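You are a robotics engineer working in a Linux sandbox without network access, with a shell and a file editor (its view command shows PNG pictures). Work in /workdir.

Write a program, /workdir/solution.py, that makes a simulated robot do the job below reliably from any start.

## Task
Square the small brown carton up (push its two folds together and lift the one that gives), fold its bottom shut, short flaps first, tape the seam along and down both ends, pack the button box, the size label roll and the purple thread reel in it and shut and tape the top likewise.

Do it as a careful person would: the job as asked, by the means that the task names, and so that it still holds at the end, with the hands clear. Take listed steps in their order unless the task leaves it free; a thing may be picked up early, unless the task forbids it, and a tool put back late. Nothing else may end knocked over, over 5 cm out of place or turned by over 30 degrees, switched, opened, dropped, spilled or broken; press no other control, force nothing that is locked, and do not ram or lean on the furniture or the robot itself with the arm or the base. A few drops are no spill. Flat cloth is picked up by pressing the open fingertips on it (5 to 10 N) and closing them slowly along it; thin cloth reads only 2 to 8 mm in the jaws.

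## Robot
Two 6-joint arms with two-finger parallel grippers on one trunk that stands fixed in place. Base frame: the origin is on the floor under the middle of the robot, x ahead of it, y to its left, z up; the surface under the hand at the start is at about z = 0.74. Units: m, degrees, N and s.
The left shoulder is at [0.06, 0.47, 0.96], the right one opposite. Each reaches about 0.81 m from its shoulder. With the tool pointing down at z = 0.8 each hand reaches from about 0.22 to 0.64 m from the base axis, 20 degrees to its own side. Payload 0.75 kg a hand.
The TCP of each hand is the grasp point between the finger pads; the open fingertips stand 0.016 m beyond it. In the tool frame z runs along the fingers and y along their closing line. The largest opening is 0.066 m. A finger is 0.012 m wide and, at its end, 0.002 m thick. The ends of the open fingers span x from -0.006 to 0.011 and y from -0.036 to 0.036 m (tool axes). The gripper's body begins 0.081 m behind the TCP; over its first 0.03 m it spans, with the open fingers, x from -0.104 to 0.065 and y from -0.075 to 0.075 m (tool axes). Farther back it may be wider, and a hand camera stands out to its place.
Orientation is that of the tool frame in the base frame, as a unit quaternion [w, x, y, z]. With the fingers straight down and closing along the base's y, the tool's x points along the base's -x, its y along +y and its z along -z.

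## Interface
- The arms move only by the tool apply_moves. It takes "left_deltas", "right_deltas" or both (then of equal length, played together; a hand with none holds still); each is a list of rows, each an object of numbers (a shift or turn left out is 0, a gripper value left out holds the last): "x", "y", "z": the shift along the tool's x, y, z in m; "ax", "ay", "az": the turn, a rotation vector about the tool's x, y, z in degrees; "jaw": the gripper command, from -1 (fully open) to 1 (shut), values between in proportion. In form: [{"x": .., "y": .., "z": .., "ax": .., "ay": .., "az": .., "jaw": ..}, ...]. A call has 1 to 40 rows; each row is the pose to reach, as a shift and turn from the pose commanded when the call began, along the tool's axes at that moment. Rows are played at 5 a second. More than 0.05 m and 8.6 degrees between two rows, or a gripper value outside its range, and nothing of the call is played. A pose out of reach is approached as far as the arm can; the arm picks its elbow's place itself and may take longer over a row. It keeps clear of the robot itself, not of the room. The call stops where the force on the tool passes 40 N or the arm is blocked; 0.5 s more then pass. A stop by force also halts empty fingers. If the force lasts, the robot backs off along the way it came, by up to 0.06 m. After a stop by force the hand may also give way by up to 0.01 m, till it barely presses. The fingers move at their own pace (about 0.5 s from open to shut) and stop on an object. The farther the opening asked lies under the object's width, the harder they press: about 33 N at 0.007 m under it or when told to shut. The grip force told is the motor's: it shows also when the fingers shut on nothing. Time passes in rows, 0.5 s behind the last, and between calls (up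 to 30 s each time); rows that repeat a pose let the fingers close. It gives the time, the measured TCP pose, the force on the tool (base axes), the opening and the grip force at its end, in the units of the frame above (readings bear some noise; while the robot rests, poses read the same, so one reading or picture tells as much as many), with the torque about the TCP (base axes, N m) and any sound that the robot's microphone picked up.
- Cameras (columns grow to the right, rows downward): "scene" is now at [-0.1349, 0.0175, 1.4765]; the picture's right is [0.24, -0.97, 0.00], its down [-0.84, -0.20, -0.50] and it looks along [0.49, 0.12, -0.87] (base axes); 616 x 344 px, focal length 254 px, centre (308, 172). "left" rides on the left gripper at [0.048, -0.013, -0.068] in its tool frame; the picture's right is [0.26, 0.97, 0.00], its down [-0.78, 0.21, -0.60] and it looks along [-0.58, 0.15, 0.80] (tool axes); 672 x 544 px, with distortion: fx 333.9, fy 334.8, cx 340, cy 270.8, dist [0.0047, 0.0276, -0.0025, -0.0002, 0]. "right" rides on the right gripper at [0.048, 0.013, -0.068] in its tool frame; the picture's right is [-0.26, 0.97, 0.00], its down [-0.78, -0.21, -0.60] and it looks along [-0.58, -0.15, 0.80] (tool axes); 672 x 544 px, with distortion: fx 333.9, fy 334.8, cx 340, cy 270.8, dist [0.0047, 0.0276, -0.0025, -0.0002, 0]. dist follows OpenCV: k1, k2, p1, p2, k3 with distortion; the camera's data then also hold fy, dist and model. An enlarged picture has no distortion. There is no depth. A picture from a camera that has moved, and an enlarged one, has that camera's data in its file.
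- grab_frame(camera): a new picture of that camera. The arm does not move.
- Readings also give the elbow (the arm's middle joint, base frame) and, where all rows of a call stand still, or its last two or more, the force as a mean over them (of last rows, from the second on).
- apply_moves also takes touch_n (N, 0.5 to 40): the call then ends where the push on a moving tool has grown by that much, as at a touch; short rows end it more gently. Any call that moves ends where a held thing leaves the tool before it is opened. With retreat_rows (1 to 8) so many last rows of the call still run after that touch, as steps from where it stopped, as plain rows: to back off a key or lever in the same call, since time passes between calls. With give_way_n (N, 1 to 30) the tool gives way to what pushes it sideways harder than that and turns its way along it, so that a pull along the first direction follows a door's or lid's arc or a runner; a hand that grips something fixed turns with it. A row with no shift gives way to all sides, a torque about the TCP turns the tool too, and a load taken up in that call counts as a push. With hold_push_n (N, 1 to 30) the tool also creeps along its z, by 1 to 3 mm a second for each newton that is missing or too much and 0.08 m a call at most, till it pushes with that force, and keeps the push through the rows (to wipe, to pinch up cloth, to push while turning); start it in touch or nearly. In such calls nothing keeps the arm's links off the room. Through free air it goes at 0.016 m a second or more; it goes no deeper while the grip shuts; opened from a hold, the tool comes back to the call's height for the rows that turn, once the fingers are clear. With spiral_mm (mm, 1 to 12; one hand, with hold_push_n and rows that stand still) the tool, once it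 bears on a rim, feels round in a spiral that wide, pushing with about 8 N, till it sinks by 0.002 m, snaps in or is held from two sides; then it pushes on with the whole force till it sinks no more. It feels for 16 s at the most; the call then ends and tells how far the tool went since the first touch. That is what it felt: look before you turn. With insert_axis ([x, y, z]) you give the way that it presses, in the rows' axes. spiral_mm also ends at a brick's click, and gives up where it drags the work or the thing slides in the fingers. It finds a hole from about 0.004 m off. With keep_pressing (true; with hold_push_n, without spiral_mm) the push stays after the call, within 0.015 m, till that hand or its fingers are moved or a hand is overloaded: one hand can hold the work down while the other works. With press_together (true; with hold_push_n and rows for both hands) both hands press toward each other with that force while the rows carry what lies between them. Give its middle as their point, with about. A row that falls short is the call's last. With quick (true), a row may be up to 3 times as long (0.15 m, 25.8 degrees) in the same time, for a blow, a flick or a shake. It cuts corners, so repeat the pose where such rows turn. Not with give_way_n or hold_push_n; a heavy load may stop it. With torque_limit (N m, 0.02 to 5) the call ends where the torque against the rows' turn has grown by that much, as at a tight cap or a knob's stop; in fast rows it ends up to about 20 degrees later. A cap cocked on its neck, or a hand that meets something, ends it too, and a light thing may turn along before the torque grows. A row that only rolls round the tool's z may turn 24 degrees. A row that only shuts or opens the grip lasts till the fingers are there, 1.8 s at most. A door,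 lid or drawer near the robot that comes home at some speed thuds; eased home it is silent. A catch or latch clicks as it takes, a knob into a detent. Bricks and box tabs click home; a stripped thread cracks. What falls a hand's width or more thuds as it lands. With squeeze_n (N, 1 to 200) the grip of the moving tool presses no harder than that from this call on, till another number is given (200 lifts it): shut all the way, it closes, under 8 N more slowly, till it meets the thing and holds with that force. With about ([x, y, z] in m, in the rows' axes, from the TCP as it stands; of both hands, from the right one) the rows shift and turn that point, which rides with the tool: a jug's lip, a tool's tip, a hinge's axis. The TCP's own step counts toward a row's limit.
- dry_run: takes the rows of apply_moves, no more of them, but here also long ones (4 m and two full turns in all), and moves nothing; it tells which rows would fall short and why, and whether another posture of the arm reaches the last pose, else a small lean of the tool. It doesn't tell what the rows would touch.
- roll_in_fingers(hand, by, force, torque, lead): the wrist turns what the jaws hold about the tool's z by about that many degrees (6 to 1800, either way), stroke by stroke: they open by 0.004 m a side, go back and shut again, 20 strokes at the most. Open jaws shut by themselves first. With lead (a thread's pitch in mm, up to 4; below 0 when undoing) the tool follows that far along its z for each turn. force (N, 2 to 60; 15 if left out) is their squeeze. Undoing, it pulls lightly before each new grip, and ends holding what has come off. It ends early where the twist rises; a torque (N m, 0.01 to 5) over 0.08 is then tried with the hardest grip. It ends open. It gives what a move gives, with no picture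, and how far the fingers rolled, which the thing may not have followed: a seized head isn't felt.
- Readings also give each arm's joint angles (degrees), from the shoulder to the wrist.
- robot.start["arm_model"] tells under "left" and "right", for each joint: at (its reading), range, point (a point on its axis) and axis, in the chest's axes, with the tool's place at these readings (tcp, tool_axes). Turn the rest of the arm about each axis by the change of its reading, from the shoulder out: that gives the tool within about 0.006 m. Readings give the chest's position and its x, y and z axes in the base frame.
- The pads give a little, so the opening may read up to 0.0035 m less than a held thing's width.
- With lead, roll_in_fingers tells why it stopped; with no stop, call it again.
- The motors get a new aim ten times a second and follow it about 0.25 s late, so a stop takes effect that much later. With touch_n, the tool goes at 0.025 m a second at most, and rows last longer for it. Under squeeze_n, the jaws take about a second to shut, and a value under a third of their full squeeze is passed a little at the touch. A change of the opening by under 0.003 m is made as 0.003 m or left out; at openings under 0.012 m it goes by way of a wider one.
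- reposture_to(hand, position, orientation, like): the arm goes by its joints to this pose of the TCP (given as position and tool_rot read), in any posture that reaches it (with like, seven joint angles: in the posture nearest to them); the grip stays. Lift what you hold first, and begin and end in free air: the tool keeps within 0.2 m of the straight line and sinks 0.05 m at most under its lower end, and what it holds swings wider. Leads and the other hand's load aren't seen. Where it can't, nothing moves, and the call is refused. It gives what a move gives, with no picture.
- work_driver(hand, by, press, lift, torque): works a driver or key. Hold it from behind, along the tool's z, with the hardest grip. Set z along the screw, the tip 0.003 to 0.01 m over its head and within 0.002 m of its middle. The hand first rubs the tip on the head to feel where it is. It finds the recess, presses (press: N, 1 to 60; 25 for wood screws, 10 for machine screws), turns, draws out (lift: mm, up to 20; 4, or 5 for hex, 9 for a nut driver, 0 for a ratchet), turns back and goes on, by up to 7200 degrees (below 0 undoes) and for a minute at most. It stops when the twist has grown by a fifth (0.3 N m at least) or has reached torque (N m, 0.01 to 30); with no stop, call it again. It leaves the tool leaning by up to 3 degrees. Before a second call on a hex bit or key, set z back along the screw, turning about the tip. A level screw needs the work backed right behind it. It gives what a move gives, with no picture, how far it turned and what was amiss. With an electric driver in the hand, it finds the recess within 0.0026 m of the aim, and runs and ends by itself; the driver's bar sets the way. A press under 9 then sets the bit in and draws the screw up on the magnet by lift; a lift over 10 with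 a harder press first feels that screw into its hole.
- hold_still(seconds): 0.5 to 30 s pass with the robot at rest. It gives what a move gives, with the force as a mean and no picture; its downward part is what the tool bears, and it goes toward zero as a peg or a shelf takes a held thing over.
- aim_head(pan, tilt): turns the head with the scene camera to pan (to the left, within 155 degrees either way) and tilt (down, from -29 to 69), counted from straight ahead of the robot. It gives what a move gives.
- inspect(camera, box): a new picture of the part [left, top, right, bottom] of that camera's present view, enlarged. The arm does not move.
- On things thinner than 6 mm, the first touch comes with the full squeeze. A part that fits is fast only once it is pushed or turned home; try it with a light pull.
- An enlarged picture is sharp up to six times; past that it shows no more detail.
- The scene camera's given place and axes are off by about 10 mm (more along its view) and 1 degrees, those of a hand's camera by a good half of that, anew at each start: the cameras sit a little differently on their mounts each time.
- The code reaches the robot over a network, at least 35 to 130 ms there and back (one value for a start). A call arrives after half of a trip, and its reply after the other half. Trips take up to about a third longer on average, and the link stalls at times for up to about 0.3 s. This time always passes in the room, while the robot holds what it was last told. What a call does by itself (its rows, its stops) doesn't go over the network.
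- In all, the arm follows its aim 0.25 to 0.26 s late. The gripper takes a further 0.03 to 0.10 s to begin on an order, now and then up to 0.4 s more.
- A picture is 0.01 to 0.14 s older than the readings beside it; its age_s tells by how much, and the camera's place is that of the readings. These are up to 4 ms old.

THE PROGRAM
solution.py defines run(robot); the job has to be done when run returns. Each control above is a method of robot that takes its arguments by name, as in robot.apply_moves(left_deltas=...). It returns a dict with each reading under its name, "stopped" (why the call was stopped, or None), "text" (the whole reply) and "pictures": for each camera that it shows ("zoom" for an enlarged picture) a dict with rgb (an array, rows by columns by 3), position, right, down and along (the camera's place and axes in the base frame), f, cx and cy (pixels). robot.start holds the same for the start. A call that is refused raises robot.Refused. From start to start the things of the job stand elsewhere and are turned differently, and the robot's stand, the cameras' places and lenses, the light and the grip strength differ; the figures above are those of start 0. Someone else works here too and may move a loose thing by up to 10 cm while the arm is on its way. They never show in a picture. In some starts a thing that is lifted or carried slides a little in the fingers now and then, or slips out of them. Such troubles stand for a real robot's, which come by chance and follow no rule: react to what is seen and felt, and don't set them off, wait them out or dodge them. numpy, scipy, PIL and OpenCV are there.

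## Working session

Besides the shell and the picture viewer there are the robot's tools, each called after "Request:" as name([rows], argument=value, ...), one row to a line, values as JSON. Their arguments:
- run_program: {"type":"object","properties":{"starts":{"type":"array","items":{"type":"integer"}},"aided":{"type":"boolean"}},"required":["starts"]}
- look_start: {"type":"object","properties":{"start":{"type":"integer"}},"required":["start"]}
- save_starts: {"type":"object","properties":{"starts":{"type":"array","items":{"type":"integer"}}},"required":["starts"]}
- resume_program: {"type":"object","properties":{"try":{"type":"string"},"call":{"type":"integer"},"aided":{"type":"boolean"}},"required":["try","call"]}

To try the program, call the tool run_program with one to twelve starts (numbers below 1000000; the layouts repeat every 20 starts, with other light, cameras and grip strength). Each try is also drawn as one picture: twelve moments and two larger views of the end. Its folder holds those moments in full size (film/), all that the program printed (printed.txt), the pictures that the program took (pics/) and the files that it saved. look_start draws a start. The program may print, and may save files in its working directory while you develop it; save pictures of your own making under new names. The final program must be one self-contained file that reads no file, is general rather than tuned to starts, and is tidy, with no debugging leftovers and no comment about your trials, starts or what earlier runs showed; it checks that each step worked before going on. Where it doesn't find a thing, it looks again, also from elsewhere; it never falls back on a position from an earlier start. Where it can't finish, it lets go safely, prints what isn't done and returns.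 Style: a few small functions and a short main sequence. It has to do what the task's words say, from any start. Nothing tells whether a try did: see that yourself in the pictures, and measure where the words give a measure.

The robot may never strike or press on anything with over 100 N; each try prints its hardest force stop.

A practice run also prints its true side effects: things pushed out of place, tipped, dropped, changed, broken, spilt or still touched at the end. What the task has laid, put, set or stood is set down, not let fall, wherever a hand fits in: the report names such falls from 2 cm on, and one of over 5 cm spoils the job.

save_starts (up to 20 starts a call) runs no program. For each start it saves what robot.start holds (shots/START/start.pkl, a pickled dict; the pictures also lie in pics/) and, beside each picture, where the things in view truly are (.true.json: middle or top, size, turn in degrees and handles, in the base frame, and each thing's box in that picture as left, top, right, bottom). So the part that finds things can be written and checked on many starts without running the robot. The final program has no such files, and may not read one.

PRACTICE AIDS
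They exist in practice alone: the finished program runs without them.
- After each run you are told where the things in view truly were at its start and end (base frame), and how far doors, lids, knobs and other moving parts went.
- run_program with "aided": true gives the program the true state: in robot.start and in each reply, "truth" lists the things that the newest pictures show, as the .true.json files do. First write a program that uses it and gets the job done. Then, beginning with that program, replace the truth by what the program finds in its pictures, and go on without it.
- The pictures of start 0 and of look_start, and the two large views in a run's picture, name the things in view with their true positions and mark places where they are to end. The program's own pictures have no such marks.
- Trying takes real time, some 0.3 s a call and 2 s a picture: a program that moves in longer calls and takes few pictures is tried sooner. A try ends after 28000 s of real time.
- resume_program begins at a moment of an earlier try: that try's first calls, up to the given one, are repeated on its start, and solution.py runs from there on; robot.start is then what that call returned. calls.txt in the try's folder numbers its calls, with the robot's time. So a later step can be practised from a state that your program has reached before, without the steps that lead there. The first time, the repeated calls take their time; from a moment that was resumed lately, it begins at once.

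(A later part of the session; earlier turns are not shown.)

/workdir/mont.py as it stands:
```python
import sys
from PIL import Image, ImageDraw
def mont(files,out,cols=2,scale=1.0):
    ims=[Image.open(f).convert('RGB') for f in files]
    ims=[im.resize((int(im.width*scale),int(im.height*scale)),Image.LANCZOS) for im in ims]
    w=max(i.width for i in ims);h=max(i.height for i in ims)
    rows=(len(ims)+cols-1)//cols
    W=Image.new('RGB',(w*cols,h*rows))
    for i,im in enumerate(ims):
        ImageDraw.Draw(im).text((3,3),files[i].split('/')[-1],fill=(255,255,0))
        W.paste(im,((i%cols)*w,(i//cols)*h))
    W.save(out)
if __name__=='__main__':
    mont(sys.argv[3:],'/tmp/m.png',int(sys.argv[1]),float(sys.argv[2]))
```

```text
start 203: the program ran to its end; ended at 1572 s after 617 calls; force stops 0; side effects: none; picture: runs/106_start203/film.png
truly, at the start (base frame, m): small brown carton middle [0.347, -0.129, 0.742], turned -100.0 degrees; button box middle [0.437, 0.129, 0.756], turned 27.0 degrees; small brown carton inside top [0.306, -0.122, 0.808], turned -100.0 degrees; size label roll middle [0.311, 0.056, 0.755], turned 44.0 degrees; purple thread reel middle [0.454, 0.019, 0.769], turned 68.0 degrees; green thumb knob middle [0.349, 0.21, 0.757], turned -90.0 degrees; blue thumb knob middle [0.401, 0.21, 0.757], turned -90.0 degrees; yellow thumb knob middle [0.453, 0.21, 0.757], turned -90.0 degrees; tension spring middle [0.349, 0.26, 0.757], turned -90.0 degrees; small brown carton left wall middle [0.352, -0.1, 0.748], turned to 2.0 degrees (shut 90.0, open 0.0); tension spring middle [0.401, 0.26, 0.757], turned -90.0 degrees; small brown carton left bottom flap middle [0.276, -0.087, 0.748], turned to 0.0 degrees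 (shut 90.0, open 0.0); spring peg board middle [0.427, 0.235, 0.747], turned -90.0 degrees; red thumb knob middle [0.505, 0.21, 0.757], turned -90.0 degrees; small brown carton back wall middle [0.326, -0.258, 0.75], turned to 178.0 degrees (shut 90.0, open 0.0); small brown carton left top flap middle [0.429, -0.113, 0.748], turned to 0.0 degrees (shut 90.0, open 0.0)
truly, at the end (base frame, m): small brown carton middle [0.412, -0.121, 0.79], turned -39.0 degrees; button box middle [0.353, -0.125, 0.763], turned -129.0 degrees; small brown carton inside top [0.371, -0.173, 0.748], turned -39.0 degrees; size label roll middle [0.409, -0.162, 0.761], turned 126.0 degrees; purple thread reel middle [0.355, -0.208, 0.772], turned -114.0 degrees; tension spring middle [0.349, 0.26, 0.757], turned -90.0 degrees; eyelet bar middle [0.362, 0.44, 0.75], turned -88.0 degrees; tension spring middle [0.401, 0.26, 0.757], turned -90.0 degrees; green thumb knob middle [0.349, 0.21, 0.757], turned -90.0 degrees; blue thumb knob middle [0.401, 0.21, 0.757], turned -90.0 degrees; red tape gun middle [0.463, -0.486, 0.769], turned 8.0 degrees; spring peg board middle [0.427, 0.235, 0.747], turned -90.0 degrees; yellow t-shirt middle [0.436, -0.707, 0.763], its own corners (two of the hem, then the upper outer ends) [[0.347, -0.727, 0.742], [0.417, -0.786, 0.755], [0.491, -0.795, 0.751], [0.401, -0.606, 0.741]], the middle of its top edge [0.543, -0.74, 0.754], 24% lying open; yellow thumb knob middle [0.453, 0.21, 0.757], turned -90.0 degrees; tension spring middle [0.505, 0.26, 0.757], turned -90.0 degrees; small brown carton back top flap middle [0.354, -0.203, 0.838], turned to 89.5 degrees (shut 90.0, open 0.0)
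truly, parts that move: small brown carton left wall turns from 90 (shut) to 0 (open) degrees: 2 at the start, 2 to 132.4 on the way, 87.5 at the end; small brown carton left bottom flap turns from 90 (shut) to 0 (open) degrees: 0 at the start, -1.6 to 141.6 on the way, 89.6 at the end; small brown carton back wall turns from 90 (shut) to 0 (open) degrees: 178 at the start, 47.6 to 178 on the way, 92.5 at the end; small brown carton left top flap turns from 90 (shut) to 0 (open) degrees: 0 at the start, -1.2 to 142.9 on the way, 90 at the end; small brown carton front bottom flap turns from 90 (shut) to 0 (open) degrees: 0 at the start, -1.4 to 90.4 on the way, 90 at the end; small brown carton back top flap turns from 90 (shut) to 0 (open) degrees: 0 at the start, -1.7 to 90.4 on the way, 89.5 at the end; small brown carton back bottom flap turns from 90 (shut) to 0 (open) degrees: 0 at the start, -1.4 to 90.4 on the way, 90 at the end; small brown carton front top flap turns from 90 (shut) to 0 (open) degrees: 0 at the start, -1.5 to 90.4 on the way, 90.4 at the end
The carton is packed and taped.

start 204: the program ran to its end; ended at 1538 s after 605 calls; force stops 1, the hardest at 40 N; side effects: none; picture: runs/106_start204/film.png
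truly, at the start (base frame, m): small brown carton middle [0.355, -0.106, 0.742], turned -96.0 degrees; button box middle [0.285, 0.063, 0.756], turned -98.0 degrees; small brown carton inside top [0.313, -0.101, 0.808], turned -96.0 degrees; size label roll middle [0.39, 0.07, 0.755], turned 93.0 degrees; purple thread reel middle [0.518, 0.094, 0.769], turned -23.0 degrees; small brown carton back top flap middle [0.423, -0.243, 0.75], turned to 0.0 degrees (shut 90.0, open 0.0); small brown carton back wall middle [0.342, -0.235, 0.75], turned to 178.0 degrees (shut 90.0, open 0.0); carton leaflet middle [0.603, -0.179, 0.873], turned -91.0 degrees; small brown carton back bottom flap middle [0.261, -0.226, 0.75], turned to 0.0 degrees (shut 90.0, open 0.0); small brown carton front top flap middle [0.436, -0.114, 0.742], turned to 0.0 degrees (shut 90.0, open 0.0); small brown carton left top flap middle [0.435, -0.084, 0.748], turned to 0.0 degrees (shut 90.0, open 0.0); small brown carton left wall middle [0.358, -0.076, 0.748], turned to 2.0 degrees (shut 90.0, open 0.0); small brown carton front bottom flap middle [0.274, -0.097, 0.742], turned to 0.0 degrees (shut 90.0, open 0.0); green thumb knob middle [0.349, 0.21, 0.757], turned -90.0 degrees; small brown carton left bottom flap middle [0.281, -0.068, 0.748], turned to 0.0 degrees (shut 90.0, open 0.0); blue thumb knob middle [0.401, 0.21, 0.757], turned -90.0 degrees
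truly, at the end (base frame, m): small brown carton middle [0.372, -0.064, 0.79], turned -34.0 degrees; button box middle [0.316, -0.085, 0.763], turned -126.0 degrees; size label roll middle [0.383, -0.117, 0.762], turned 68.0 degrees; purple thread reel middle [0.321, -0.153, 0.772], turned -75.0 degrees; tension spring middle [0.349, 0.26, 0.757], turned -90.0 degrees; eyelet bar middle [0.362, 0.44, 0.75], turned -88.0 degrees; tension spring middle [0.401, 0.26, 0.757], turned -90.0 degrees; green thumb knob middle [0.349, 0.21, 0.757], turned -90.0 degrees; red tape gun middle [0.442, -0.503, 0.769], turned -11.0 degrees; blue thumb knob middle [0.401, 0.21, 0.757], turned -90.0 degrees; tension spring middle [0.453, 0.26, 0.757], turned -90.0 degrees; spring peg board middle [0.427, 0.235, 0.747], turned -90.0 degrees; yellow thumb knob middle [0.453, 0.21, 0.757], turned -90.0 degrees; yellow t-shirt middle [0.436, -0.707, 0.763], its own corners (two of the hem, then the upper outer ends) [[0.347, -0.727, 0.742], [0.417, -0.786, 0.755], [0.491, -0.795, 0.751], [0.401, -0.606, 0.741]], the middle of its top edge [0.543, -0.74, 0.754], 24% lying open; tension spring middle [0.505, 0.26, 0.757], turned -90.0 degrees; red thumb knob middle [0.505, 0.21, 0.757], turned -90.0 degrees
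truly, parts that move: small brown carton back top flap turns from 90 (shut) to 0 (open) degrees: 0 at the start, -1.5 to 90.4 on the way, 89.9 at the end; small brown carton back wall turns from 90 (shut) to 0 (open) degrees: 178 at the start, 47.2 to 178 on the way, 92.2 at the end; small brown carton back bottom flap turns from 90 (shut) to 0 (open) degrees: 0 at the start, -1.4 to 90.4 on the way, 90 at the end; small brown carton front top flap turns from 90 (shut) to 0 (open) degrees: 0 at the start, -1.8 to 90.4 on the way, 90.4 at the end; small brown carton left top flap turns from 90 (shut) to 0 (open) degrees: 0 at the start, -1.5 to 143.4 on the way, 90.1 at the end; small brown carton left wall turns from 90 (shut) to 0 (open) degrees: 2 at the start, 2 to 132.8 on the way, 87.8 at the end; small brown carton front bottom flap turns from 90 (shut) to 0 (open) degrees: 0 at the start, -1.4 to 90.4 on the way, 90 at the end; small brown carton left bottom flap turns from 90 (shut) to 0 (open) degrees: 0 at the start, -1.5 to 142.4 on the way, 89.7 at the end
The carton is packed and taped.

start 205: the program ran to its end; ended at 1624 s after 645 calls; force stops 0; side effects: none; picture: runs/106_start205/film.png
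truly, at the start (base frame, m): small brown carton middle [0.392, -0.161, 0.742], turned -92.0 degrees; button box middle [0.299, -0.001, 0.756], turned -90.0 degrees; small brown carton inside top [0.35, -0.16, 0.808], turned -92.0 degrees; size label roll middle [0.407, 0.067, 0.755], turned 43.0 degrees; purple thread reel middle [0.492, 0.034, 0.769], turned 34.0 degrees; small brown carton back wall middle [0.388, -0.291, 0.75], turned to 178.0 degrees (shut 90.0, open 0.0); small brown carton back top flap middle [0.47, -0.293, 0.75], turned to 0.0 degrees (shut 90.0, open 0.0); small brown carton back bottom flap middle [0.307, -0.288, 0.75], turned to 0.0 degrees (shut 90.0, open 0.0); red tape gun middle [0.431, -0.475, 0.769], turned 5.0 degrees; green thumb knob middle [0.349, 0.21, 0.757], turned -90.0 degrees; blue thumb knob middle [0.401, 0.21, 0.757], turned -90.0 degrees; yellow thumb knob middle [0.453, 0.21, 0.757], turned -90.0 degrees; tension spring middle [0.349, 0.26, 0.757], turned -90.0 degrees; small brown carton front top flap middle [0.473, -0.163, 0.742], turned to 0.0 degrees (shut 90.0, open 0.0); tension spring middle [0.401, 0.26, 0.757], turned -90.0 degrees; spring peg board middle [0.427, 0.235, 0.747], turned -90.0 degrees
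truly, at the end (base frame, m): small brown carton middle [0.364, -0.252, 0.79], turned 150.0 degrees; button box middle [0.36, -0.161, 0.763], turned -120.0 degrees; size label roll middle [0.45, -0.183, 0.762], turned 51.0 degrees; purple thread reel middle [0.38, -0.221, 0.772], turned -160.0 degrees; tension spring middle [0.349, 0.26, 0.757], turned -90.0 degrees; eyelet bar middle [0.362, 0.44, 0.75], turned -88.0 degrees; tension spring middle [0.401, 0.26, 0.757], turned -90.0 degrees; green thumb knob middle [0.349, 0.21, 0.757], turned -90.0 degrees; red tape gun middle [0.438, -0.476, 0.769], turned 6.0 degrees; blue thumb knob middle [0.401, 0.21, 0.757], turned -90.0 degrees; tension spring middle [0.453, 0.26, 0.757], turned -90.0 degrees; spring peg board middle [0.427, 0.235, 0.747], turned -90.0 degrees; yellow t-shirt middle [0.436, -0.707, 0.763], its own corners (two of the hem, then the upper outer ends) [[0.347, -0.727, 0.742], [0.417, -0.786, 0.755], [0.491, -0.795, 0.751], [0.401, -0.606, 0.741]], the middle of its top edge [0.543, -0.74, 0.754], 24% lying open; yellow thumb knob middle [0.453, 0.21, 0.757], turned -90.0 degrees; small brown carton front top flap middle [0.381, -0.223, 0.838], turned to 90.2 degrees (shut 90.0, open 0.0); red thumb knob middle [0.505, 0.21, 0.757], turned -90.0 degrees
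truly, parts that move: small brown carton back wall turns from 90 (shut) to 0 (open) degrees: 178 at the start, 46.8 to 178 on the way, 92.2 at the end; small brown carton back top flap turns from 90 (shut) to 0 (open) degrees: 0 at the start, -2.5 to 90.4 on the way, 90.4 at the end; small brown carton back bottom flap turns from 90 (shut) to 0 (open) degrees: 0 at the start, -2 to 90.4 on the way, 90 at the end; small brown carton front top flap turns from 90 (shut) to 0 (open) degrees: 0 at the start, -0.5 to 90.4 on the way, 90.2 at the end; small brown carton left bottom flap turns from 90 (shut) to 0 (open) degrees: 0 at the start, -0.1 to 145.3 on the way, 89.7 at the end; small brown carton front bottom flap turns from 90 (shut) to 0 (open) degrees: 0 at the start, -1.1 to 90.4 on the way, 90 at the end; small brown carton left wall turns from 90 (shut) to 0 (open) degrees: 2 at the start, 2 to 133.2 on the way, 87.8 at the end; small brown carton left top flap turns from 90 (shut) to 0 (open) degrees: 0 at the start, -1.5 to 143.8 on the way, 90 at the end
The carton is packed and taped.

start 206: the program ran to its end; ended at 1961 s after 792 calls; force stops 0; side effects: none; picture: runs/106_start206/film.png
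truly, at the start (base frame, m): small brown carton middle [0.477, -0.115, 0.742], turned -90.0 degrees; button box middle [0.369, 0.05, 0.756], turned -152.0 degrees; small brown carton inside top [0.435, -0.115, 0.808], turned -90.0 degrees; size label roll middle [0.498, 0.131, 0.755], turned 73.0 degrees; purple thread reel middle [0.507, 0.04, 0.769], turned -40.0 degrees; small brown carton back bottom flap middle [0.396, -0.245, 0.75], turned to 0.0 degrees (shut 90.0, open 0.0); small brown carton front bottom flap middle [0.396, -0.115, 0.742], turned to 0.0 degrees (shut 90.0, open 0.0); small brown carton left bottom flap middle [0.4, -0.085, 0.748], turned to 0.0 degrees (shut 90.0, open 0.0); small brown carton back wall middle [0.477, -0.245, 0.75], turned to 178.0 degrees (shut 90.0, open 0.0); small brown carton left wall middle [0.477, -0.085, 0.748], turned to 2.0 degrees (shut 90.0, open 0.0); small brown carton back top flap middle [0.558, -0.245, 0.75], turned to 0.0 degrees (shut 90.0, open 0.0); small brown carton front top flap middle [0.558, -0.115, 0.742], turned to 0.0 degrees (shut 90.0, open 0.0); small brown carton left top flap middle [0.554, -0.085, 0.748], turned to 0.0 degrees (shut 90.0, open 0.0); green thumb knob middle [0.449, 0.21, 0.757], turned -90.0 degrees; tension spring middle [0.449, 0.26, 0.757], turned -90.0 degrees; blue thumb knob middle [0.501, 0.21, 0.757], turned -90.0 degrees
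truly, at the end (base frame, m): small brown carton middle [0.462, -0.097, 0.854], turned 147.0 degrees; button box middle [0.369, 0.05, 0.756], turned -152.0 degrees; small brown carton inside top [0.426, -0.154, 0.896], turned 147.0 degrees; size label roll middle [0.498, 0.131, 0.755], turned 73.0 degrees; purple thread reel middle [0.507, 0.04, 0.769], turned -40.0 degrees; tension spring middle [0.449, 0.26, 0.757], turned -90.0 degrees; eyelet bar middle [0.462, 0.44, 0.75], turned -88.0 degrees; green thumb knob middle [0.449, 0.21, 0.757], turned -90.0 degrees; tension spring middle [0.501, 0.26, 0.757], turned -90.0 degrees; small brown carton back wall middle [0.385, -0.206, 0.854], turned to 93.0 degrees (shut 90.0, open 0.0); blue thumb knob middle [0.501, 0.21, 0.757], turned -90.0 degrees; small brown carton back bottom flap middle [0.403, -0.178, 0.903], turned to 89.4 degrees (shut 90.0, open 0.0); spring peg board middle [0.527, 0.235, 0.747], turned -90.0 degrees; tension spring middle [0.553, 0.26, 0.757], turned -90.0 degrees; red tape gun middle [0.54, -0.459, 0.769], turned 10.0 degrees; yellow t-shirt middle [0.536, -0.707, 0.763], its own corners (two of the hem, then the upper outer ends) [[0.447, -0.727, 0.742], [0.517, -0.786, 0.755], [0.591, -0.795, 0.751], [0.501, -0.606, 0.741]], the middle of its top edge [0.643, -0.74, 0.754], 24% lying open
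truly, parts that move: small brown carton back bottom flap turns from 90 (shut) to 0 (open) degrees: 0 at the start, -2.8 to 90.4 on the way, 89.4 at the end; small brown carton front bottom flap turns from 90 (shut) to 0 (open) degrees: 0 at the start, -0.8 to 90.4 on the way, 90.4 at the end; small brown carton left bottom flap turns from 90 (shut) to 0 (open) degrees: 0 at the start, -1.1 to 146.5 on the way, 90 at the end; small brown carton back wall turns from 90 (shut) to 0 (open) degrees: 178 at the start, 46.2 to 178 on the way, 93 at the end; small brown carton left wall turns from 90 (shut) to 0 (open) degrees: 2 at the start, 2 to 133.8 on the way, 87 at the end; small brown carton back top flap turns from 90 (shut) to 0 (open) degrees: 0 at the start, -2.1 to 4.9 on the way, 1.7 at the end; small brown carton front top flap turns from 90 (shut) to 0 (open) degrees: 0 at the start, -2.9 to 5.9 on the way, 0.8 at the end; small brown carton left top flap turns from 90 (shut) to 0 (open) degrees: 0 at the start, -0.2 to 0 on the way, -0.1 at the end
Stopped, as the tape would not hold. Not done: tape the bottom; leave the tape gun in its place; turn the carton over; pack the goods; fold the short top flaps; fold the long top flaps; tape the top; leave the tape gun in its place

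start 207: the program ran to its end; ended at 1618 s after 661 calls; force stops 0; side effects: none; picture: runs/106_start207/film.png
truly, at the start (base frame, m): small brown carton middle [0.427, 0.035, 0.742], turned -90.0 degrees; button box middle [0.323, 0.178, 0.756], turned 143.0 degrees; small brown carton inside top [0.385, 0.035, 0.808], turned -90.0 degrees; size label roll middle [0.447, 0.23, 0.755], turned -90.0 degrees; purple thread reel middle [0.593, 0.256, 0.769], turned 13.0 degrees; blue thumb knob middle [0.451, 0.36, 0.757], turned -90.0 degrees; green thumb knob middle [0.399, 0.36, 0.757], turned -90.0 degrees; yellow thumb knob middle [0.503, 0.36, 0.757], turned -90.0 degrees; tension spring middle [0.451, 0.41, 0.757], turned -90.0 degrees; tension spring middle [0.399, 0.41, 0.757], turned -90.0 degrees; small brown carton back bottom flap middle [0.346, -0.095, 0.75], turned to 0.0 degrees (shut 90.0, open 0.0); spring peg board middle [0.477, 0.385, 0.747], turned -90.0 degrees; red thumb knob middle [0.555, 0.36, 0.757], turned -90.0 degrees; tension spring middle [0.503, 0.41, 0.757], turned -90.0 degrees; small brown carton front bottom flap middle [0.346, 0.035, 0.742], turned to 0.0 degrees (shut 90.0, open 0.0); tension spring middle [0.555, 0.41, 0.757], turned -90.0 degrees
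truly, at the end (base frame, m): small brown carton middle [0.434, -0.056, 0.79], turned -35.0 degrees; size label roll middle [0.447, -0.101, 0.762], turned 127.0 degrees; purple thread reel middle [0.38, -0.149, 0.774], turned 12.0 degrees; green thumb knob middle [0.399, 0.36, 0.757], turned -90.0 degrees; tension spring middle [0.399, 0.41, 0.757], turned -90.0 degrees; blue thumb knob middle [0.451, 0.36, 0.757], turned -90.0 degrees; tension spring middle [0.451, 0.41, 0.757], turned -90.0 degrees; yellow t-shirt middle [0.486, -0.557, 0.763], its own corners (two of the hem, then the upper outer ends) [[0.397, -0.577, 0.742], [0.467, -0.636, 0.755], [0.541, -0.645, 0.751], [0.451, -0.456, 0.741]], the middle of its top edge [0.593, -0.59, 0.754], 24% lying open; spring peg board middle [0.477, 0.385, 0.747], turned -90.0 degrees; yellow thumb knob middle [0.503, 0.36, 0.757], turned -90.0 degrees; tension spring middle [0.503, 0.41, 0.757], turned -90.0 degrees; eyelet bar middle [0.412, 0.59, 0.75], turned -88.0 degrees; red thumb knob middle [0.555, 0.36, 0.757], turned -90.0 degrees; tension spring middle [0.555, 0.41, 0.757], turned -90.0 degrees; red tape gun middle [0.468, -0.315, 0.769], turned 6.0 degrees
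truly, parts that move: small brown carton back bottom flap turns from 90 (shut) to 0 (open) degrees: 0 at the start, -3.9 to 90.4 on the way, 90 at the end; small brown carton front bottom flap turns from 90 (shut) to 0 (open) degrees: 0 at the start, -1.1 to 90.4 on the way, 90 at the end; small brown carton left bottom flap turns from 90 (shut) to 0 (open) degrees: 0 at the start, 0 to 144.2 on the way, 89.7 at the end; small brown carton left wall turns from 90 (shut) to 0 (open) degrees: 2 at the start, 2 to 135 on the way, 88.8 at the end; small brown carton left top flap turns from 90 (shut) to 0 (open) degrees: 0 at the start, -0.4 to 141.8 on the way, 90 at the end; small brown carton right bottom flap turns from 90 (shut) to 0 (open) degrees: -0 at the start, -0.1 to 140.5 on the way, 89.6 at the end; small brown carton front top flap turns from 90 (shut) to 0 (open) degrees: 0 at the start, -1.7 to 90.4 on the way, 90.4 at the end; small brown carton back wall turns from 90 (shut) to 0 (open) degrees: 178 at the start, 45 to 178 on the way, 91.2 at the end
The carton is packed and taped.

start 208: the program ran to its end; ended at 1755 s after 697 calls; force stops 0; side effects: none; picture: runs/106_start208/film.png
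truly, at the start (base frame, m): small brown carton middle [0.353, -0.155, 0.742], turned -84.0 degrees; button box middle [0.515, 0.116, 0.756], turned 68.0 degrees; small brown carton inside top [0.311, -0.159, 0.808], turned -84.0 degrees; size label roll middle [0.369, 0.071, 0.755], turned -30.0 degrees; purple thread reel middle [0.497, 0.021, 0.769], turned 119.0 degrees; green thumb knob middle [0.349, 0.21, 0.757], turned -90.0 degrees; small brown carton back top flap middle [0.447, -0.276, 0.75], turned to 0.0 degrees (shut 90.0, open 0.0); blue thumb knob middle [0.401, 0.21, 0.757], turned -90.0 degrees; small brown carton left wall middle [0.35, -0.125, 0.748], turned to 2.0 degrees (shut 90.0, open 0.0); red tape gun middle [0.534, -0.476, 0.769], turned -5.0 degrees; small brown carton back wall middle [0.366, -0.284, 0.75], turned to 178.0 degrees (shut 90.0, open 0.0); small brown carton left top flap middle [0.427, -0.117, 0.748], turned to 0.0 degrees (shut 90.0, open 0.0); yellow thumb knob middle [0.453, 0.21, 0.757], turned -90.0 degrees; small brown carton left bottom flap middle [0.273, -0.133, 0.748], turned to 0.0 degrees (shut 90.0, open 0.0); tension spring middle [0.349, 0.26, 0.757], turned -90.0 degrees; spring peg board middle [0.427, 0.235, 0.747], turned -90.0 degrees
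truly, at the end (base frame, m): small brown carton middle [0.395, -0.1, 0.79], turned -34.0 degrees; button box middle [0.336, -0.113, 0.763], turned 56.0 degrees; small brown carton inside top [0.357, -0.155, 0.748], turned -34.0 degrees; size label roll middle [0.404, -0.154, 0.762], turned -82.0 degrees; purple thread reel middle [0.347, -0.186, 0.772], turned -46.0 degrees; tension spring middle [0.349, 0.26, 0.757], turned -90.0 degrees; eyelet bar middle [0.362, 0.44, 0.75], turned -88.0 degrees; tension spring middle [0.401, 0.26, 0.757], turned -90.0 degrees; green thumb knob middle [0.349, 0.21, 0.757], turned -90.0 degrees; blue thumb knob middle [0.401, 0.21, 0.757], turned -90.0 degrees; tension spring middle [0.453, 0.26, 0.757], turned -90.0 degrees; spring peg board middle [0.427, 0.235, 0.747], turned -90.0 degrees; yellow thumb knob middle [0.453, 0.21, 0.757], turned -90.0 degrees; yellow t-shirt middle [0.436, -0.707, 0.763], its own corners (two of the hem, then the upper outer ends) [[0.347, -0.727, 0.742], [0.417, -0.786, 0.755], [0.491, -0.795, 0.751], [0.401, -0.606, 0.741]], the middle of its top edge [0.543, -0.74, 0.754], 24% lying open; red thumb knob middle [0.505, 0.21, 0.757], turned -90.0 degrees; small brown carton back top flap middle [0.341, -0.185, 0.838], turned to 89.9 degrees (shut 90.0, open 0.0)
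truly, parts that move: small brown carton back top flap turns from 90 (shut) to 0 (open) degrees: 0 at the start, -3.2 to 90.5 on the way, 89.9 at the end; small brown carton left wall turns from 90 (shut) to 0 (open) degrees: 2 at the start, 2 to 133.5 on the way, 88.6 at the end; small brown carton back wall turns from 90 (shut) to 0 (open) degrees: 178 at the start, 46.5 to 178 on the way, 91.4 at the end; small brown carton left top flap turns from 90 (shut) to 0 (open) degrees: 0 at the start, 0 to 142.9 on the way, 90 at the end; small brown carton left bottom flap turns from 90 (shut) to 0 (open) degrees: 0 at the start, -7 to 146.1 on the way, 89.7 at the end; small brown carton back bottom flap turns from 90 (shut) to 0 (open) degrees: 0 at the start, -1.5 to 90.4 on the way, 90 at the end; small brown carton front bottom flap turns from 90 (shut) to 0 (open) degrees: 0 at the start, -1.5 to 90.5 on the way, 90 at the end; small brown carton front top flap turns from 90 (shut) to 0 (open) degrees: 0 at the start, -3.5 to 90.4 on the way, 90.4 at the end
The carton is packed and taped.

start 209: the program ran to its end; ended at 1654 s after 675 calls; force stops 0; side effects: none; picture: runs/106_start209/film.png
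truly, at the start (base frame, m): small brown carton middle [0.392, -0.007, 0.742], turned -91.0 degrees; button box middle [0.338, 0.154, 0.756], turned -165.0 degrees; small brown carton inside top [0.35, -0.006, 0.808], turned -91.0 degrees; size label roll middle [0.476, 0.189, 0.755], turned 77.0 degrees; purple thread reel middle [0.55, 0.195, 0.769], turned -101.0 degrees; small brown carton back bottom flap middle [0.308, -0.135, 0.75], turned to 0.0 degrees (shut 90.0, open 0.0); small brown carton back wall middle [0.389, -0.137, 0.75], turned to 178.0 degrees (shut 90.0, open 0.0); small brown carton front bottom flap middle [0.311, -0.005, 0.742], turned to 0.0 degrees (shut 90.0, open 0.0); small brown carton left bottom flap middle [0.315, 0.025, 0.748], turned to 0.0 degrees (shut 90.0, open 0.0); small brown carton left wall middle [0.393, 0.023, 0.748], turned to 2.0 degrees (shut 90.0, open 0.0); small brown carton back top flap middle [0.47, -0.139, 0.75], turned to 0.0 degrees (shut 90.0, open 0.0); small brown carton front top flap middle [0.473, -0.009, 0.742], turned to 0.0 degrees (shut 90.0, open 0.0); small brown carton left top flap middle [0.47, 0.021, 0.748], turned to 0.0 degrees (shut 90.0, open 0.0); green thumb knob middle [0.399, 0.31, 0.757], turned -90.0 degrees; blue thumb knob middle [0.451, 0.31, 0.757], turned -90.0 degrees; tension spring middle [0.399, 0.36, 0.757], turned -90.0 degrees
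truly, at the end (base frame, m): small brown carton middle [0.408, -0.056, 0.79], turned -36.0 degrees; button box middle [0.35, -0.068, 0.763], turned 50.0 degrees; small brown carton inside top [0.369, -0.11, 0.748], turned -36.0 degrees; size label roll middle [0.419, -0.104, 0.762], turned -155.0 degrees; purple thread reel middle [0.354, -0.15, 0.772], turned 163.0 degrees; tension spring middle [0.399, 0.36, 0.757], turned -90.0 degrees; green thumb knob middle [0.399, 0.31, 0.757], turned -90.0 degrees; tension spring middle [0.451, 0.36, 0.757], turned -90.0 degrees; blue thumb knob middle [0.451, 0.31, 0.757], turned -90.0 degrees; yellow t-shirt middle [0.486, -0.607, 0.763], its own corners (two of the hem, then the upper outer ends) [[0.397, -0.627, 0.742], [0.467, -0.686, 0.755], [0.541, -0.695, 0.751], [0.451, -0.506, 0.741]], the middle of its top edge [0.593, -0.64, 0.754], 24% lying open; red tape gun middle [0.44, -0.385, 0.769], turned 10.0 degrees; spring peg board middle [0.477, 0.335, 0.747], turned -90.0 degrees; tension spring middle [0.503, 0.36, 0.757], turned -90.0 degrees; eyelet bar middle [0.412, 0.54, 0.75], turned -88.0 degrees; yellow thumb knob middle [0.503, 0.31, 0.757], turned -90.0 degrees; tension spring middle [0.555, 0.36, 0.757], turned -90.0 degrees
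truly, parts that move: small brown carton back bottom flap turns from 90 (shut) to 0 (open) degrees: 0 at the start, -1.9 to 90.4 on the way, 90 at the end; small brown carton back wall turns from 90 (shut) to 0 (open) degrees: 178 at the start, 48.4 to 178 on the way, 92.4 at the end; small brown carton front bottom flap turns from 90 (shut) to 0 (open) degrees: 0 at the start, -1.3 to 90.4 on the way, 90 at the end; small brown carton left bottom flap turns from 90 (shut) to 0 (open) degrees: 0 at the start, -0.3 to 141.4 on the way, 89.6 at the end; small brown carton left wall turns from 90 (shut) to 0 (open) degrees: 2 at the start, 2 to 131.6 on the way, 87.6 at the end; small brown carton back top flap turns from 90 (shut) to 0 (open) degrees: 0 at the start, -1.1 to 90.4 on the way, 89.1 at the end; small brown carton front top flap turns from 90 (shut) to 0 (open) degrees: 0 at the start, -1.4 to 90.4 on the way, 90.4 at the end; small brown carton left top flap turns from 90 (shut) to 0 (open) degrees: 0 at the start, -0.5 to 142.9 on the way, 90 at the end
The carton is packed and taped.
```

View /workdir/runs/106_start206/film.png

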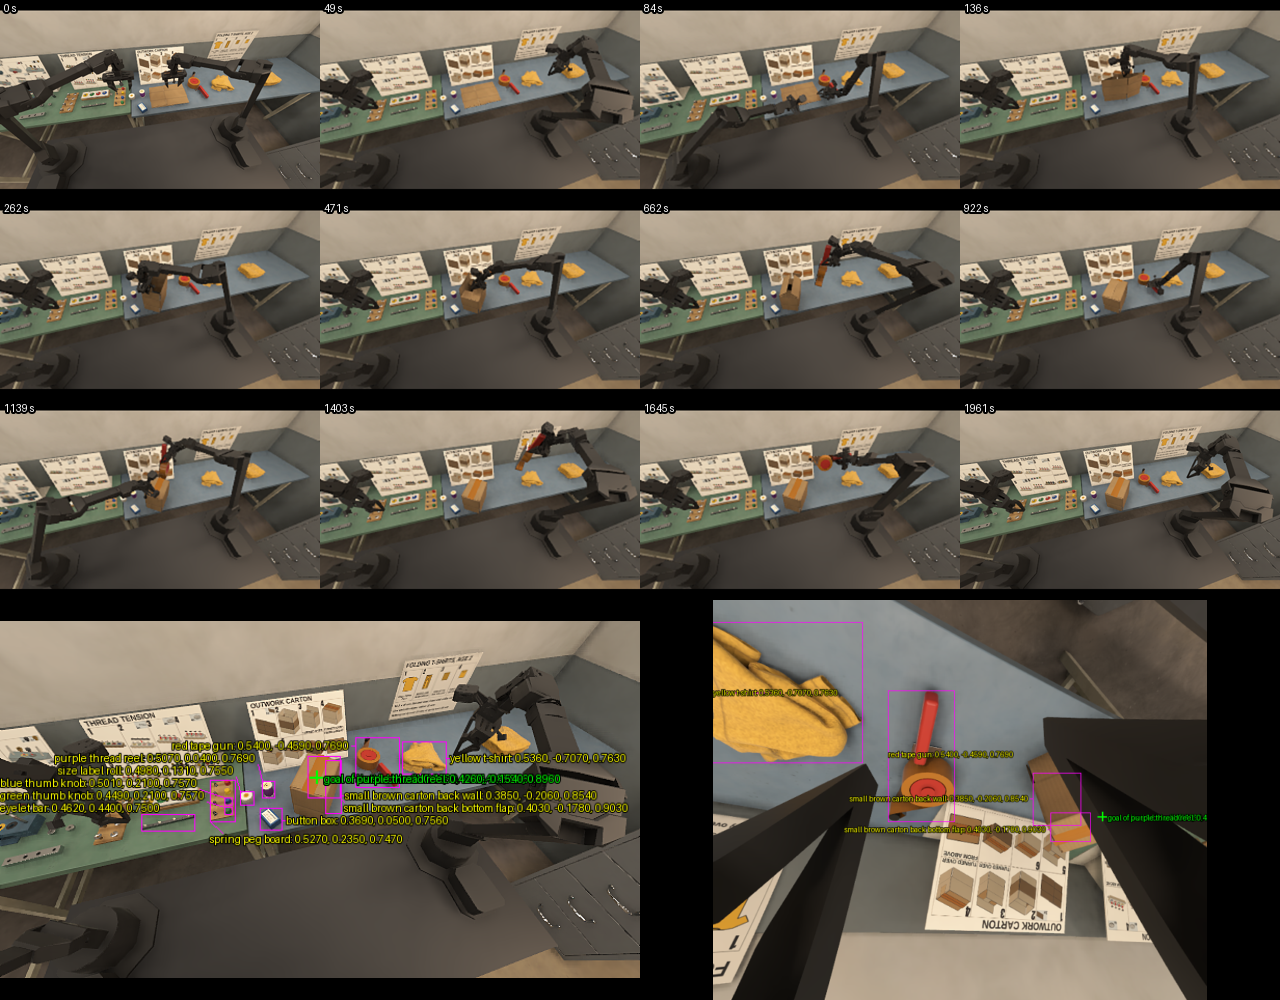

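```bash
cd /workdir; ls runs/106_start206; ls runs/106_start206/pics | grep zoom.png | sort -n | tail -62 | tr '\n' ' '; sed -n 250,300p runs/106_start206/calls.txt | tr '\n' ';'; cat dev/zdbg.py; cat dev/x2.py
```

```text
calls.txt
film
film.png
pics
printed.txt
solution.py
237_zoom.png 252_zoom.png 253_zoom.png 254_zoom.png 260_zoom.png 269_zoom.png 270_zoom.png 277_zoom.png 309_zoom.png 324_zoom.png 325_zoom.png 337_zoom.png 344_zoom.png 352_zoom.png 353_zoom.png 361_zoom.png 391_zoom.png 406_zoom.png 407_zoom.png 414_zoom.png 423_zoom.png 424_zoom.png 431_zoom.png 464_zoom.png 478_zoom.png 479_zoom.png 486_zoom.png 494_zoom.png 495_zoom.png 502_zoom.png 534_zoom.png 549_zoom.png 550_zoom.png 562_zoom.png 569_zoom.png 577_zoom.png 578_zoom.png 585_zoom.png 597_zoom.png 607_zoom.png 622_zoom.png 637_zoom.png 638_zoom.png 645_zoom.png 654_zoom.png 655_zoom.png 662_zoom.png 694_zoom.png 709_zoom.png 710_zoom.png 716_zoom.png 725_zoom.png 726_zoom.png 733_zoom.png 765_zoom.png 779_zoom.png 780_zoom.png 786_zoom.png 795_zoom.png 796_zoom.png 802_zoom.png 833_zoom.png 250 621.7 s apply_moves;251 623.3 s apply_moves;252 627.1 s apply_moves;253 631.0 s apply_moves;254 632.0 s apply_moves;255 632.8 s apply_moves;256 633.6 s apply_moves;257 634.5 s apply_moves;258 636.4 s apply_moves;259 639.7 s apply_moves;260 645.0 s apply_moves;261 647.6 s apply_moves;262 650.6 s apply_moves;263 652.3 s apply_moves;264 653.0 s apply_moves;265 658.6 s apply_moves;266 662.2 s apply_moves;267 662.3 s inspect;268 664.1 s apply_moves;269 670.3 s apply_moves;270 676.6 s apply_moves;271 678.4 s apply_moves;272 679.2 s apply_moves;273 679.9 s apply_moves;274 683.5 s apply_moves;275 686.1 s apply_moves;276 687.7 s apply_moves;277 688.5 s apply_moves;278 694.6 s apply_moves;279 700.9 s apply_moves;280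 702.3 s apply_moves;281 702.4 s inspect;282 703.2 s inspect;283 708.0 s apply_moves;284 710.6 s apply_moves;285 711.4 s apply_moves;286 712.2 s apply_moves;287 713.0 s apply_moves;288 713.7 s apply_moves;289 717.1 s apply_moves;290 720.5 s apply_moves;291 723.1 s apply_moves;292 724.7 s apply_moves;293 730.5 s apply_moves;294 730.6 s inspect;295 737.4 s apply_moves;296 743.6 s apply_moves;297 745.1 s apply_moves;298 746.6 s apply_moves;299 747.4 s apply_moves;300 747.5 s inspect;
# ================= debug layer
import builtins, pickle, base64, zlib, os, traceback, time
np.set_printoptions(suppress=True, linewidth=200, precision=3)
_log = open('log.txt', 'w'); _rd = open('reads.pkl', 'wb'); _T = {}; G = [None]
def log(*a): builtins.print(*a, file=_log, flush=True)
def mm(v): return '(' + ' '.join('%d' % round(1000 * x) for x in v) + ')'
_call = Rig.call
def _logged(self, name, **kw):
    try: r = _call(self, name, **kw)
    except self.robot.Refused as e:
        log('  REFUSED', name, str(e)[:200]); raise
    self.n = getattr(self, 'n', 0) + 1
    new = {t['name'].replace('small brown carton', 'c').strip(): t for t in (r.get('truth') or [])}; _T.update(new)
    pickle.dump((self.n, dict({k: v for k, v in r.items() if k not in ('pictures', 'arm_model')}, sent=(self.left.sent, self.right.sent)), dict(_T), name, self.camera_error, self.colour_gain, self.left.offsets.copy(), self.right.offsets.copy()), _rd); _rd.flush()
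    if r.get('heard') and set(r['heard'].split(', ')) != {'rip'}: log('  #%d heard' % self.n, r['heard'])
    if r.get('stopped') and 'touch_n' not in kw: log('  #%d STOP' % self.n, str(r['stopped'])[:120])
    if 'out of reach' in r.get('text', ''): log('  #%d SHORT' % self.n, [l for l in r['text'].split('\n') if 'out of reach' in l][0][:200])
    return r
Rig.call = _logged
def show(tag, *arms):
    rig = G[0]; s = '#%d %s' % (rig.n, tag)
    for a in arms:
        s += ' |%s %s e%s F%s w%.1f' % (a.name[0].upper(), mm(a.where()), mm(a.where() - a.p), mm(np.array(a.reading('ft_force')) / 1000), 1000 * a.reading('width'))
    log(s)
def tr():
    c = _T.get('c')
    if not c: return
    s = 'true %s yaw %s tilt %s z %s;' % (mm(c['centre']), c['yaw'], c['tilt'], c['foot_top_z'])
    s += ' '.join('%s=%s' % (''.join(w[0] if w not in ('back', 'bottom') else w[:2] for w in k.split()[1:]), v['now']) for k, v in sorted(_T.items()) if 'now' in v and k.startswith('c ') and abs(v['now']) > 0.5)
    log('    ', s)
def true_box():
    c = np.array(_T['c']['centre']); b = np.array(_T['c back wall']['centre'])
    return (c + b) / 2, _T['c']['yaw'], _T['c left wall']['now']
def snap(point=None, half=0.28):
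    rig = G[0]; c = rig.carton
    rig.look(point if point is not None else (c.point(0.16, 0, 0.04) if isinstance(c, Flat) else c.point(0)), half); tr()
def checkpoint(rig, k):
    d = {key: v for key, v in vars(rig).items() if key not in ('robot', 'last', 'left', 'right')}
    d['scene'] = dict(rig.scene, rgb=np.zeros((344, 616, 3), np.uint8))
    def plain(v):
        if isinstance(v, list): return [plain(x) for x in v]
        return ('@', type(v).__name__, {a: plain(b) for a, b in vars(v).items()}) if hasattr(v, '__dataclass_fields__') else v
    arms = [{key: v for key, v in vars(a).items() if key != 'rig'} for a in (rig.left, rig.right)]
    blob = base64.b64encode(zlib.compress(pickle.dumps(({key: plain(v) for key, v in d.items()}, arms, dict(_T))))).decode()
    with open('ck.txt', 'a') as f: f.write('%s %d %s\n' % (k, rig.n, blob))
def begin(robot):
    robot.start.setdefault('pictures', {}).setdefault('scene', None)
    rig = G[0] = Rig(robot); rig.n = 0
    if 'RESUME' not in globals(): return rig, 0
    d, arms, T = pickle.loads(zlib.decompress(base64.b64decode(RESUME[1]))); _T.update(T)
    def rich(v):
        if isinstance(v, list): return [rich(x) for x in v]
        if isinstance(v, tuple) and len(v) == 3 and isinstance(v[0], str) and v[0] == '@':
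            o = object.__new__(globals()[v[1]]); vars(o).update({a: rich(b) for a, b in v[2].items()}); return o
        return v
    vars(rig).update({k: rich(v) for k, v in d.items()})
    for a, s in zip((rig.left, rig.right), arms): vars(a).update(s)
    return rig, RESUME[0]
def run_steps(robot, steps):
    rig, first = begin(robot)
    try:
        for k, step in enumerate(steps):
            if k < first: continue
            checkpoint(rig, k); log('== %d %s #%d t=%.0f' % (k, step.__name__, rig.n, rig.last['clock']))
            step(rig); tr()
        checkpoint(rig, len(steps)); log('== end #%d t=%.0f' % (rig.n, rig.last['clock']))
    except Exception:
        e = sys.exc_info(); log('FAILED', repr(e[1]), ' < '.join('%s:%d' % (f.name, f.lineno) for f in traceback.extract_tb(e[2])[::-1][:5])); tr()
    rig.wait(0.5)
def watch(name, after):
    f = globals()[name]
    def g(*a, **k):
        r = f(*a, **k); after(r, *a, **k); return r
    g.__name__ = name; globals()[name] = g
def _flat(r, *a, **k):
    if 'c' in _T: log('    Flat', mm(r.point(0.095)[:2]), 'yaw %.1f' % r.yaw, 'err', mm((r.point(0.095) - _T['c']['centre'])[:2]), '%.1f' % (r.yaw - _T['c']['yaw']))
watch('see_flat', _flat)
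watch('fit_calibration', lambda r, rig, *a: log('    cal', r.count(rig.left), r.count(rig.right), mm(rig.camera_error[:3]), np.degrees(rig.camera_error[3:]).round(1), 'L', rig.left.offsets.round(1), 'R', rig.right.offsets.round(1)) if a[1] < 0.02 else 0)
_N = {'the thread reel': 'purple thread reel', 'the label roll': 'size label roll', 'the button box': 'button box', 'the tape gun': 'red tape gun'}
def _thing(r, rig, th):
    t = _T.get(_N[th.name])
    log('    %s %s %.0f' % (th.name, mm(th.middle[:2]), th.yaw), 'err ' + mm((th.middle - (t['handles'][0] if 'handles' in t else t['centre']))[:2]) if t else '')
watch('locate', _thing)
import sys
_tf = open('trace.txt', 'w')
def truth_line():
    c = _T.get('c')
    if not c: return ''
    s = '%s y%.0f t%.0f z%s ' % (mm(c['centre']), c['yaw'], c['tilt'], mm(c['foot_top_z']))
    return s + ' '.join('%s=%.0f' % (''.join(w[0] if w not in ('back', 'bottom') else w[:2] for w in k.split()[1:]), v['now']) for k, v in sorted(_T.items()) if 'now' in v and k.startswith('c ') and abs(v['now']) > 2 and 'back wall' not in k and 'right wall' not in k)
_call2 = Rig.call
def _traced(self, name, **kw):
    r = _call2(self, name, **kw)
    f = sys._getframe(1); names = []
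    while f and f.f_code.co_name != 'run_steps':
        if f.f_code.co_name not in ('g', '<lambda>', '<genexpr>', '<listcomp>', 'move', 'follow', 'shift'): names.append('%s%d' % (f.f_code.co_name[:9], f.f_lineno) if len(names) else f.f_code.co_name[:9] + str(f.f_lineno))
        f = f.f_back
    s = '#%d t%.0f %s' % (self.n, self.last['clock'], '<'.join(names[:2]))
    for a in (self.left, self.right):
        if a.name + '_deltas' in kw: s += ' |%s %s e%s F%s w%.0f' % (a.name[0].upper(), mm(a.where()), mm(a.where() - a.p), mm(np.array(a.reading('ft_force')) / 1000), 1000 * a.reading('width'))
    g = [t for t in (r.get('truth') or []) if t['name'] == 'red tape gun']
    if g and len(self.right.hull) > len(HAND_HULL) and 'right_deltas' in kw and 'c back wall' in _T and g[0]['centre'][2] > 0.85:
        g = g[0]; m, yaw, _ = true_box(); m[2] = _T['c']['foot_top_z'][1]; grip = getattr(self, 'grip', None) or GUN_GRIP
        if isinstance(self.carton, Box): m[2] = self.carton.rim
        loc = lambda P: mm((P - m) @ rot(Z, wrap(yaw + 33, 180) - 33)); Gm = self.right.measured()[1] @ grip[1].T
        h = np.array(g['handles'][0]); e = unit(np.array(g['centre']) - h); w = unit(Gm[:, 2] - e * (e @ Gm[:, 2])); A = cos(10.9) * e - sin(10.9) * np.cross(w, e)
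        s += ' ROLLER est%s true%s' % (loc(self.right.where(in_hand(ROLLER, grip))), loc(h + 0.2345 * A - 0.031 * np.cross(w, A)))
    t = truth_line()
    if t != getattr(_traced, 'old', ''): s += ' || ' + t; _traced.old = t
    if r.get('heard'): s += ' HEARD ' + str(r['heard'])
    if r.get('stopped'): s += ' STOP ' + ('touch' if 'touch_n' in kw else str(r['stopped'])[:90])
    builtins.print(s, file=_tf, flush=True)
    return r
Rig.call = _traced
def _box(r, *a, **k):
    if 'c back wall' in _T:
        c, yaw, ang = true_box()
        log('    box #%d' % G[0].n, mm(r.middle[:2]), 'yaw %.1f angle %.1f flaps %s' % (r.yaw, r.angle, np.round(r.long_flaps)), 'err', mm((r.middle - c)[:2]), '%.1f' % wrap(r.yaw - yaw, 180), 'true angle', ang)
watch('see_box', _box)
watch('see_lifted', lambda r, *a: (log('    opened %.0f tilt %.0f' % (r.opening, r.tilt), truth_line()), _flat(r)))
watch('see_grip', lambda r, rig: log('    GRIP', r, '%.0f %.0f' % (1000 * (rig.grip[0] - GUN_GRIP[0])[0], turn_between(np.eye(3), rig.grip[1] @ GUN_GRIP[1].T)[1])))
watch('hold_down', lambda r, *a: r or log('    HOLD failed'))
watch('drag', lambda r, *a: log('    drag'))
Dropped.__init__ = lambda self, why: (log('  #%d DROPPED' % G[0].n, why), Exception.__init__(self, why))[1]
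watch('has_moved', lambda r, rig, th: r and log('    MOVED', th.name))
watch('tape_shows', lambda r, *a: log('    TAPE shows', r))
watch('tape_seam', lambda r, *a: log('    TAPE ran', r))
watch('roll', lambda r, rig, *pl, **k: builtins.print('#%d ROLLER at%s cmd%s' % (rig.n, mm(r), mm(pl[-1][:2])), file=_tf, flush=True))
watch('crease', lambda r, *a: r or log('    CREASE failed'))
def look(rig):
    snap(half=0.22)
    box, arm = rig.carton, rig.right
    rig.travel({arm: (at_height(box.middle + 0.235 * heading(-66), 0.86), aim(100, 80), OPEN)})
    pic = rig.call('grab_frame', camera='right')['pictures']['right']
    cv2.imwrite('far.png', np.asarray(pic['rgb'])[:, :, ::-1])
    rig.park(arm)
TEST = [s for _, s in STEPS] + [look]
def run(robot): run_steps(robot, TEST)
```

```bash
cd /workdir && P=runs/106_start206/pics; python3 mont.py 3 0.68 $P/{309,324,337,391,406,464,478,534,549,607,622,694,709,765,779,833}_zoom.png; ls $P | grep zoom.png | sort -n | tail -3
```

```text
796_zoom.png
802_zoom.png
833_zoom.png
```

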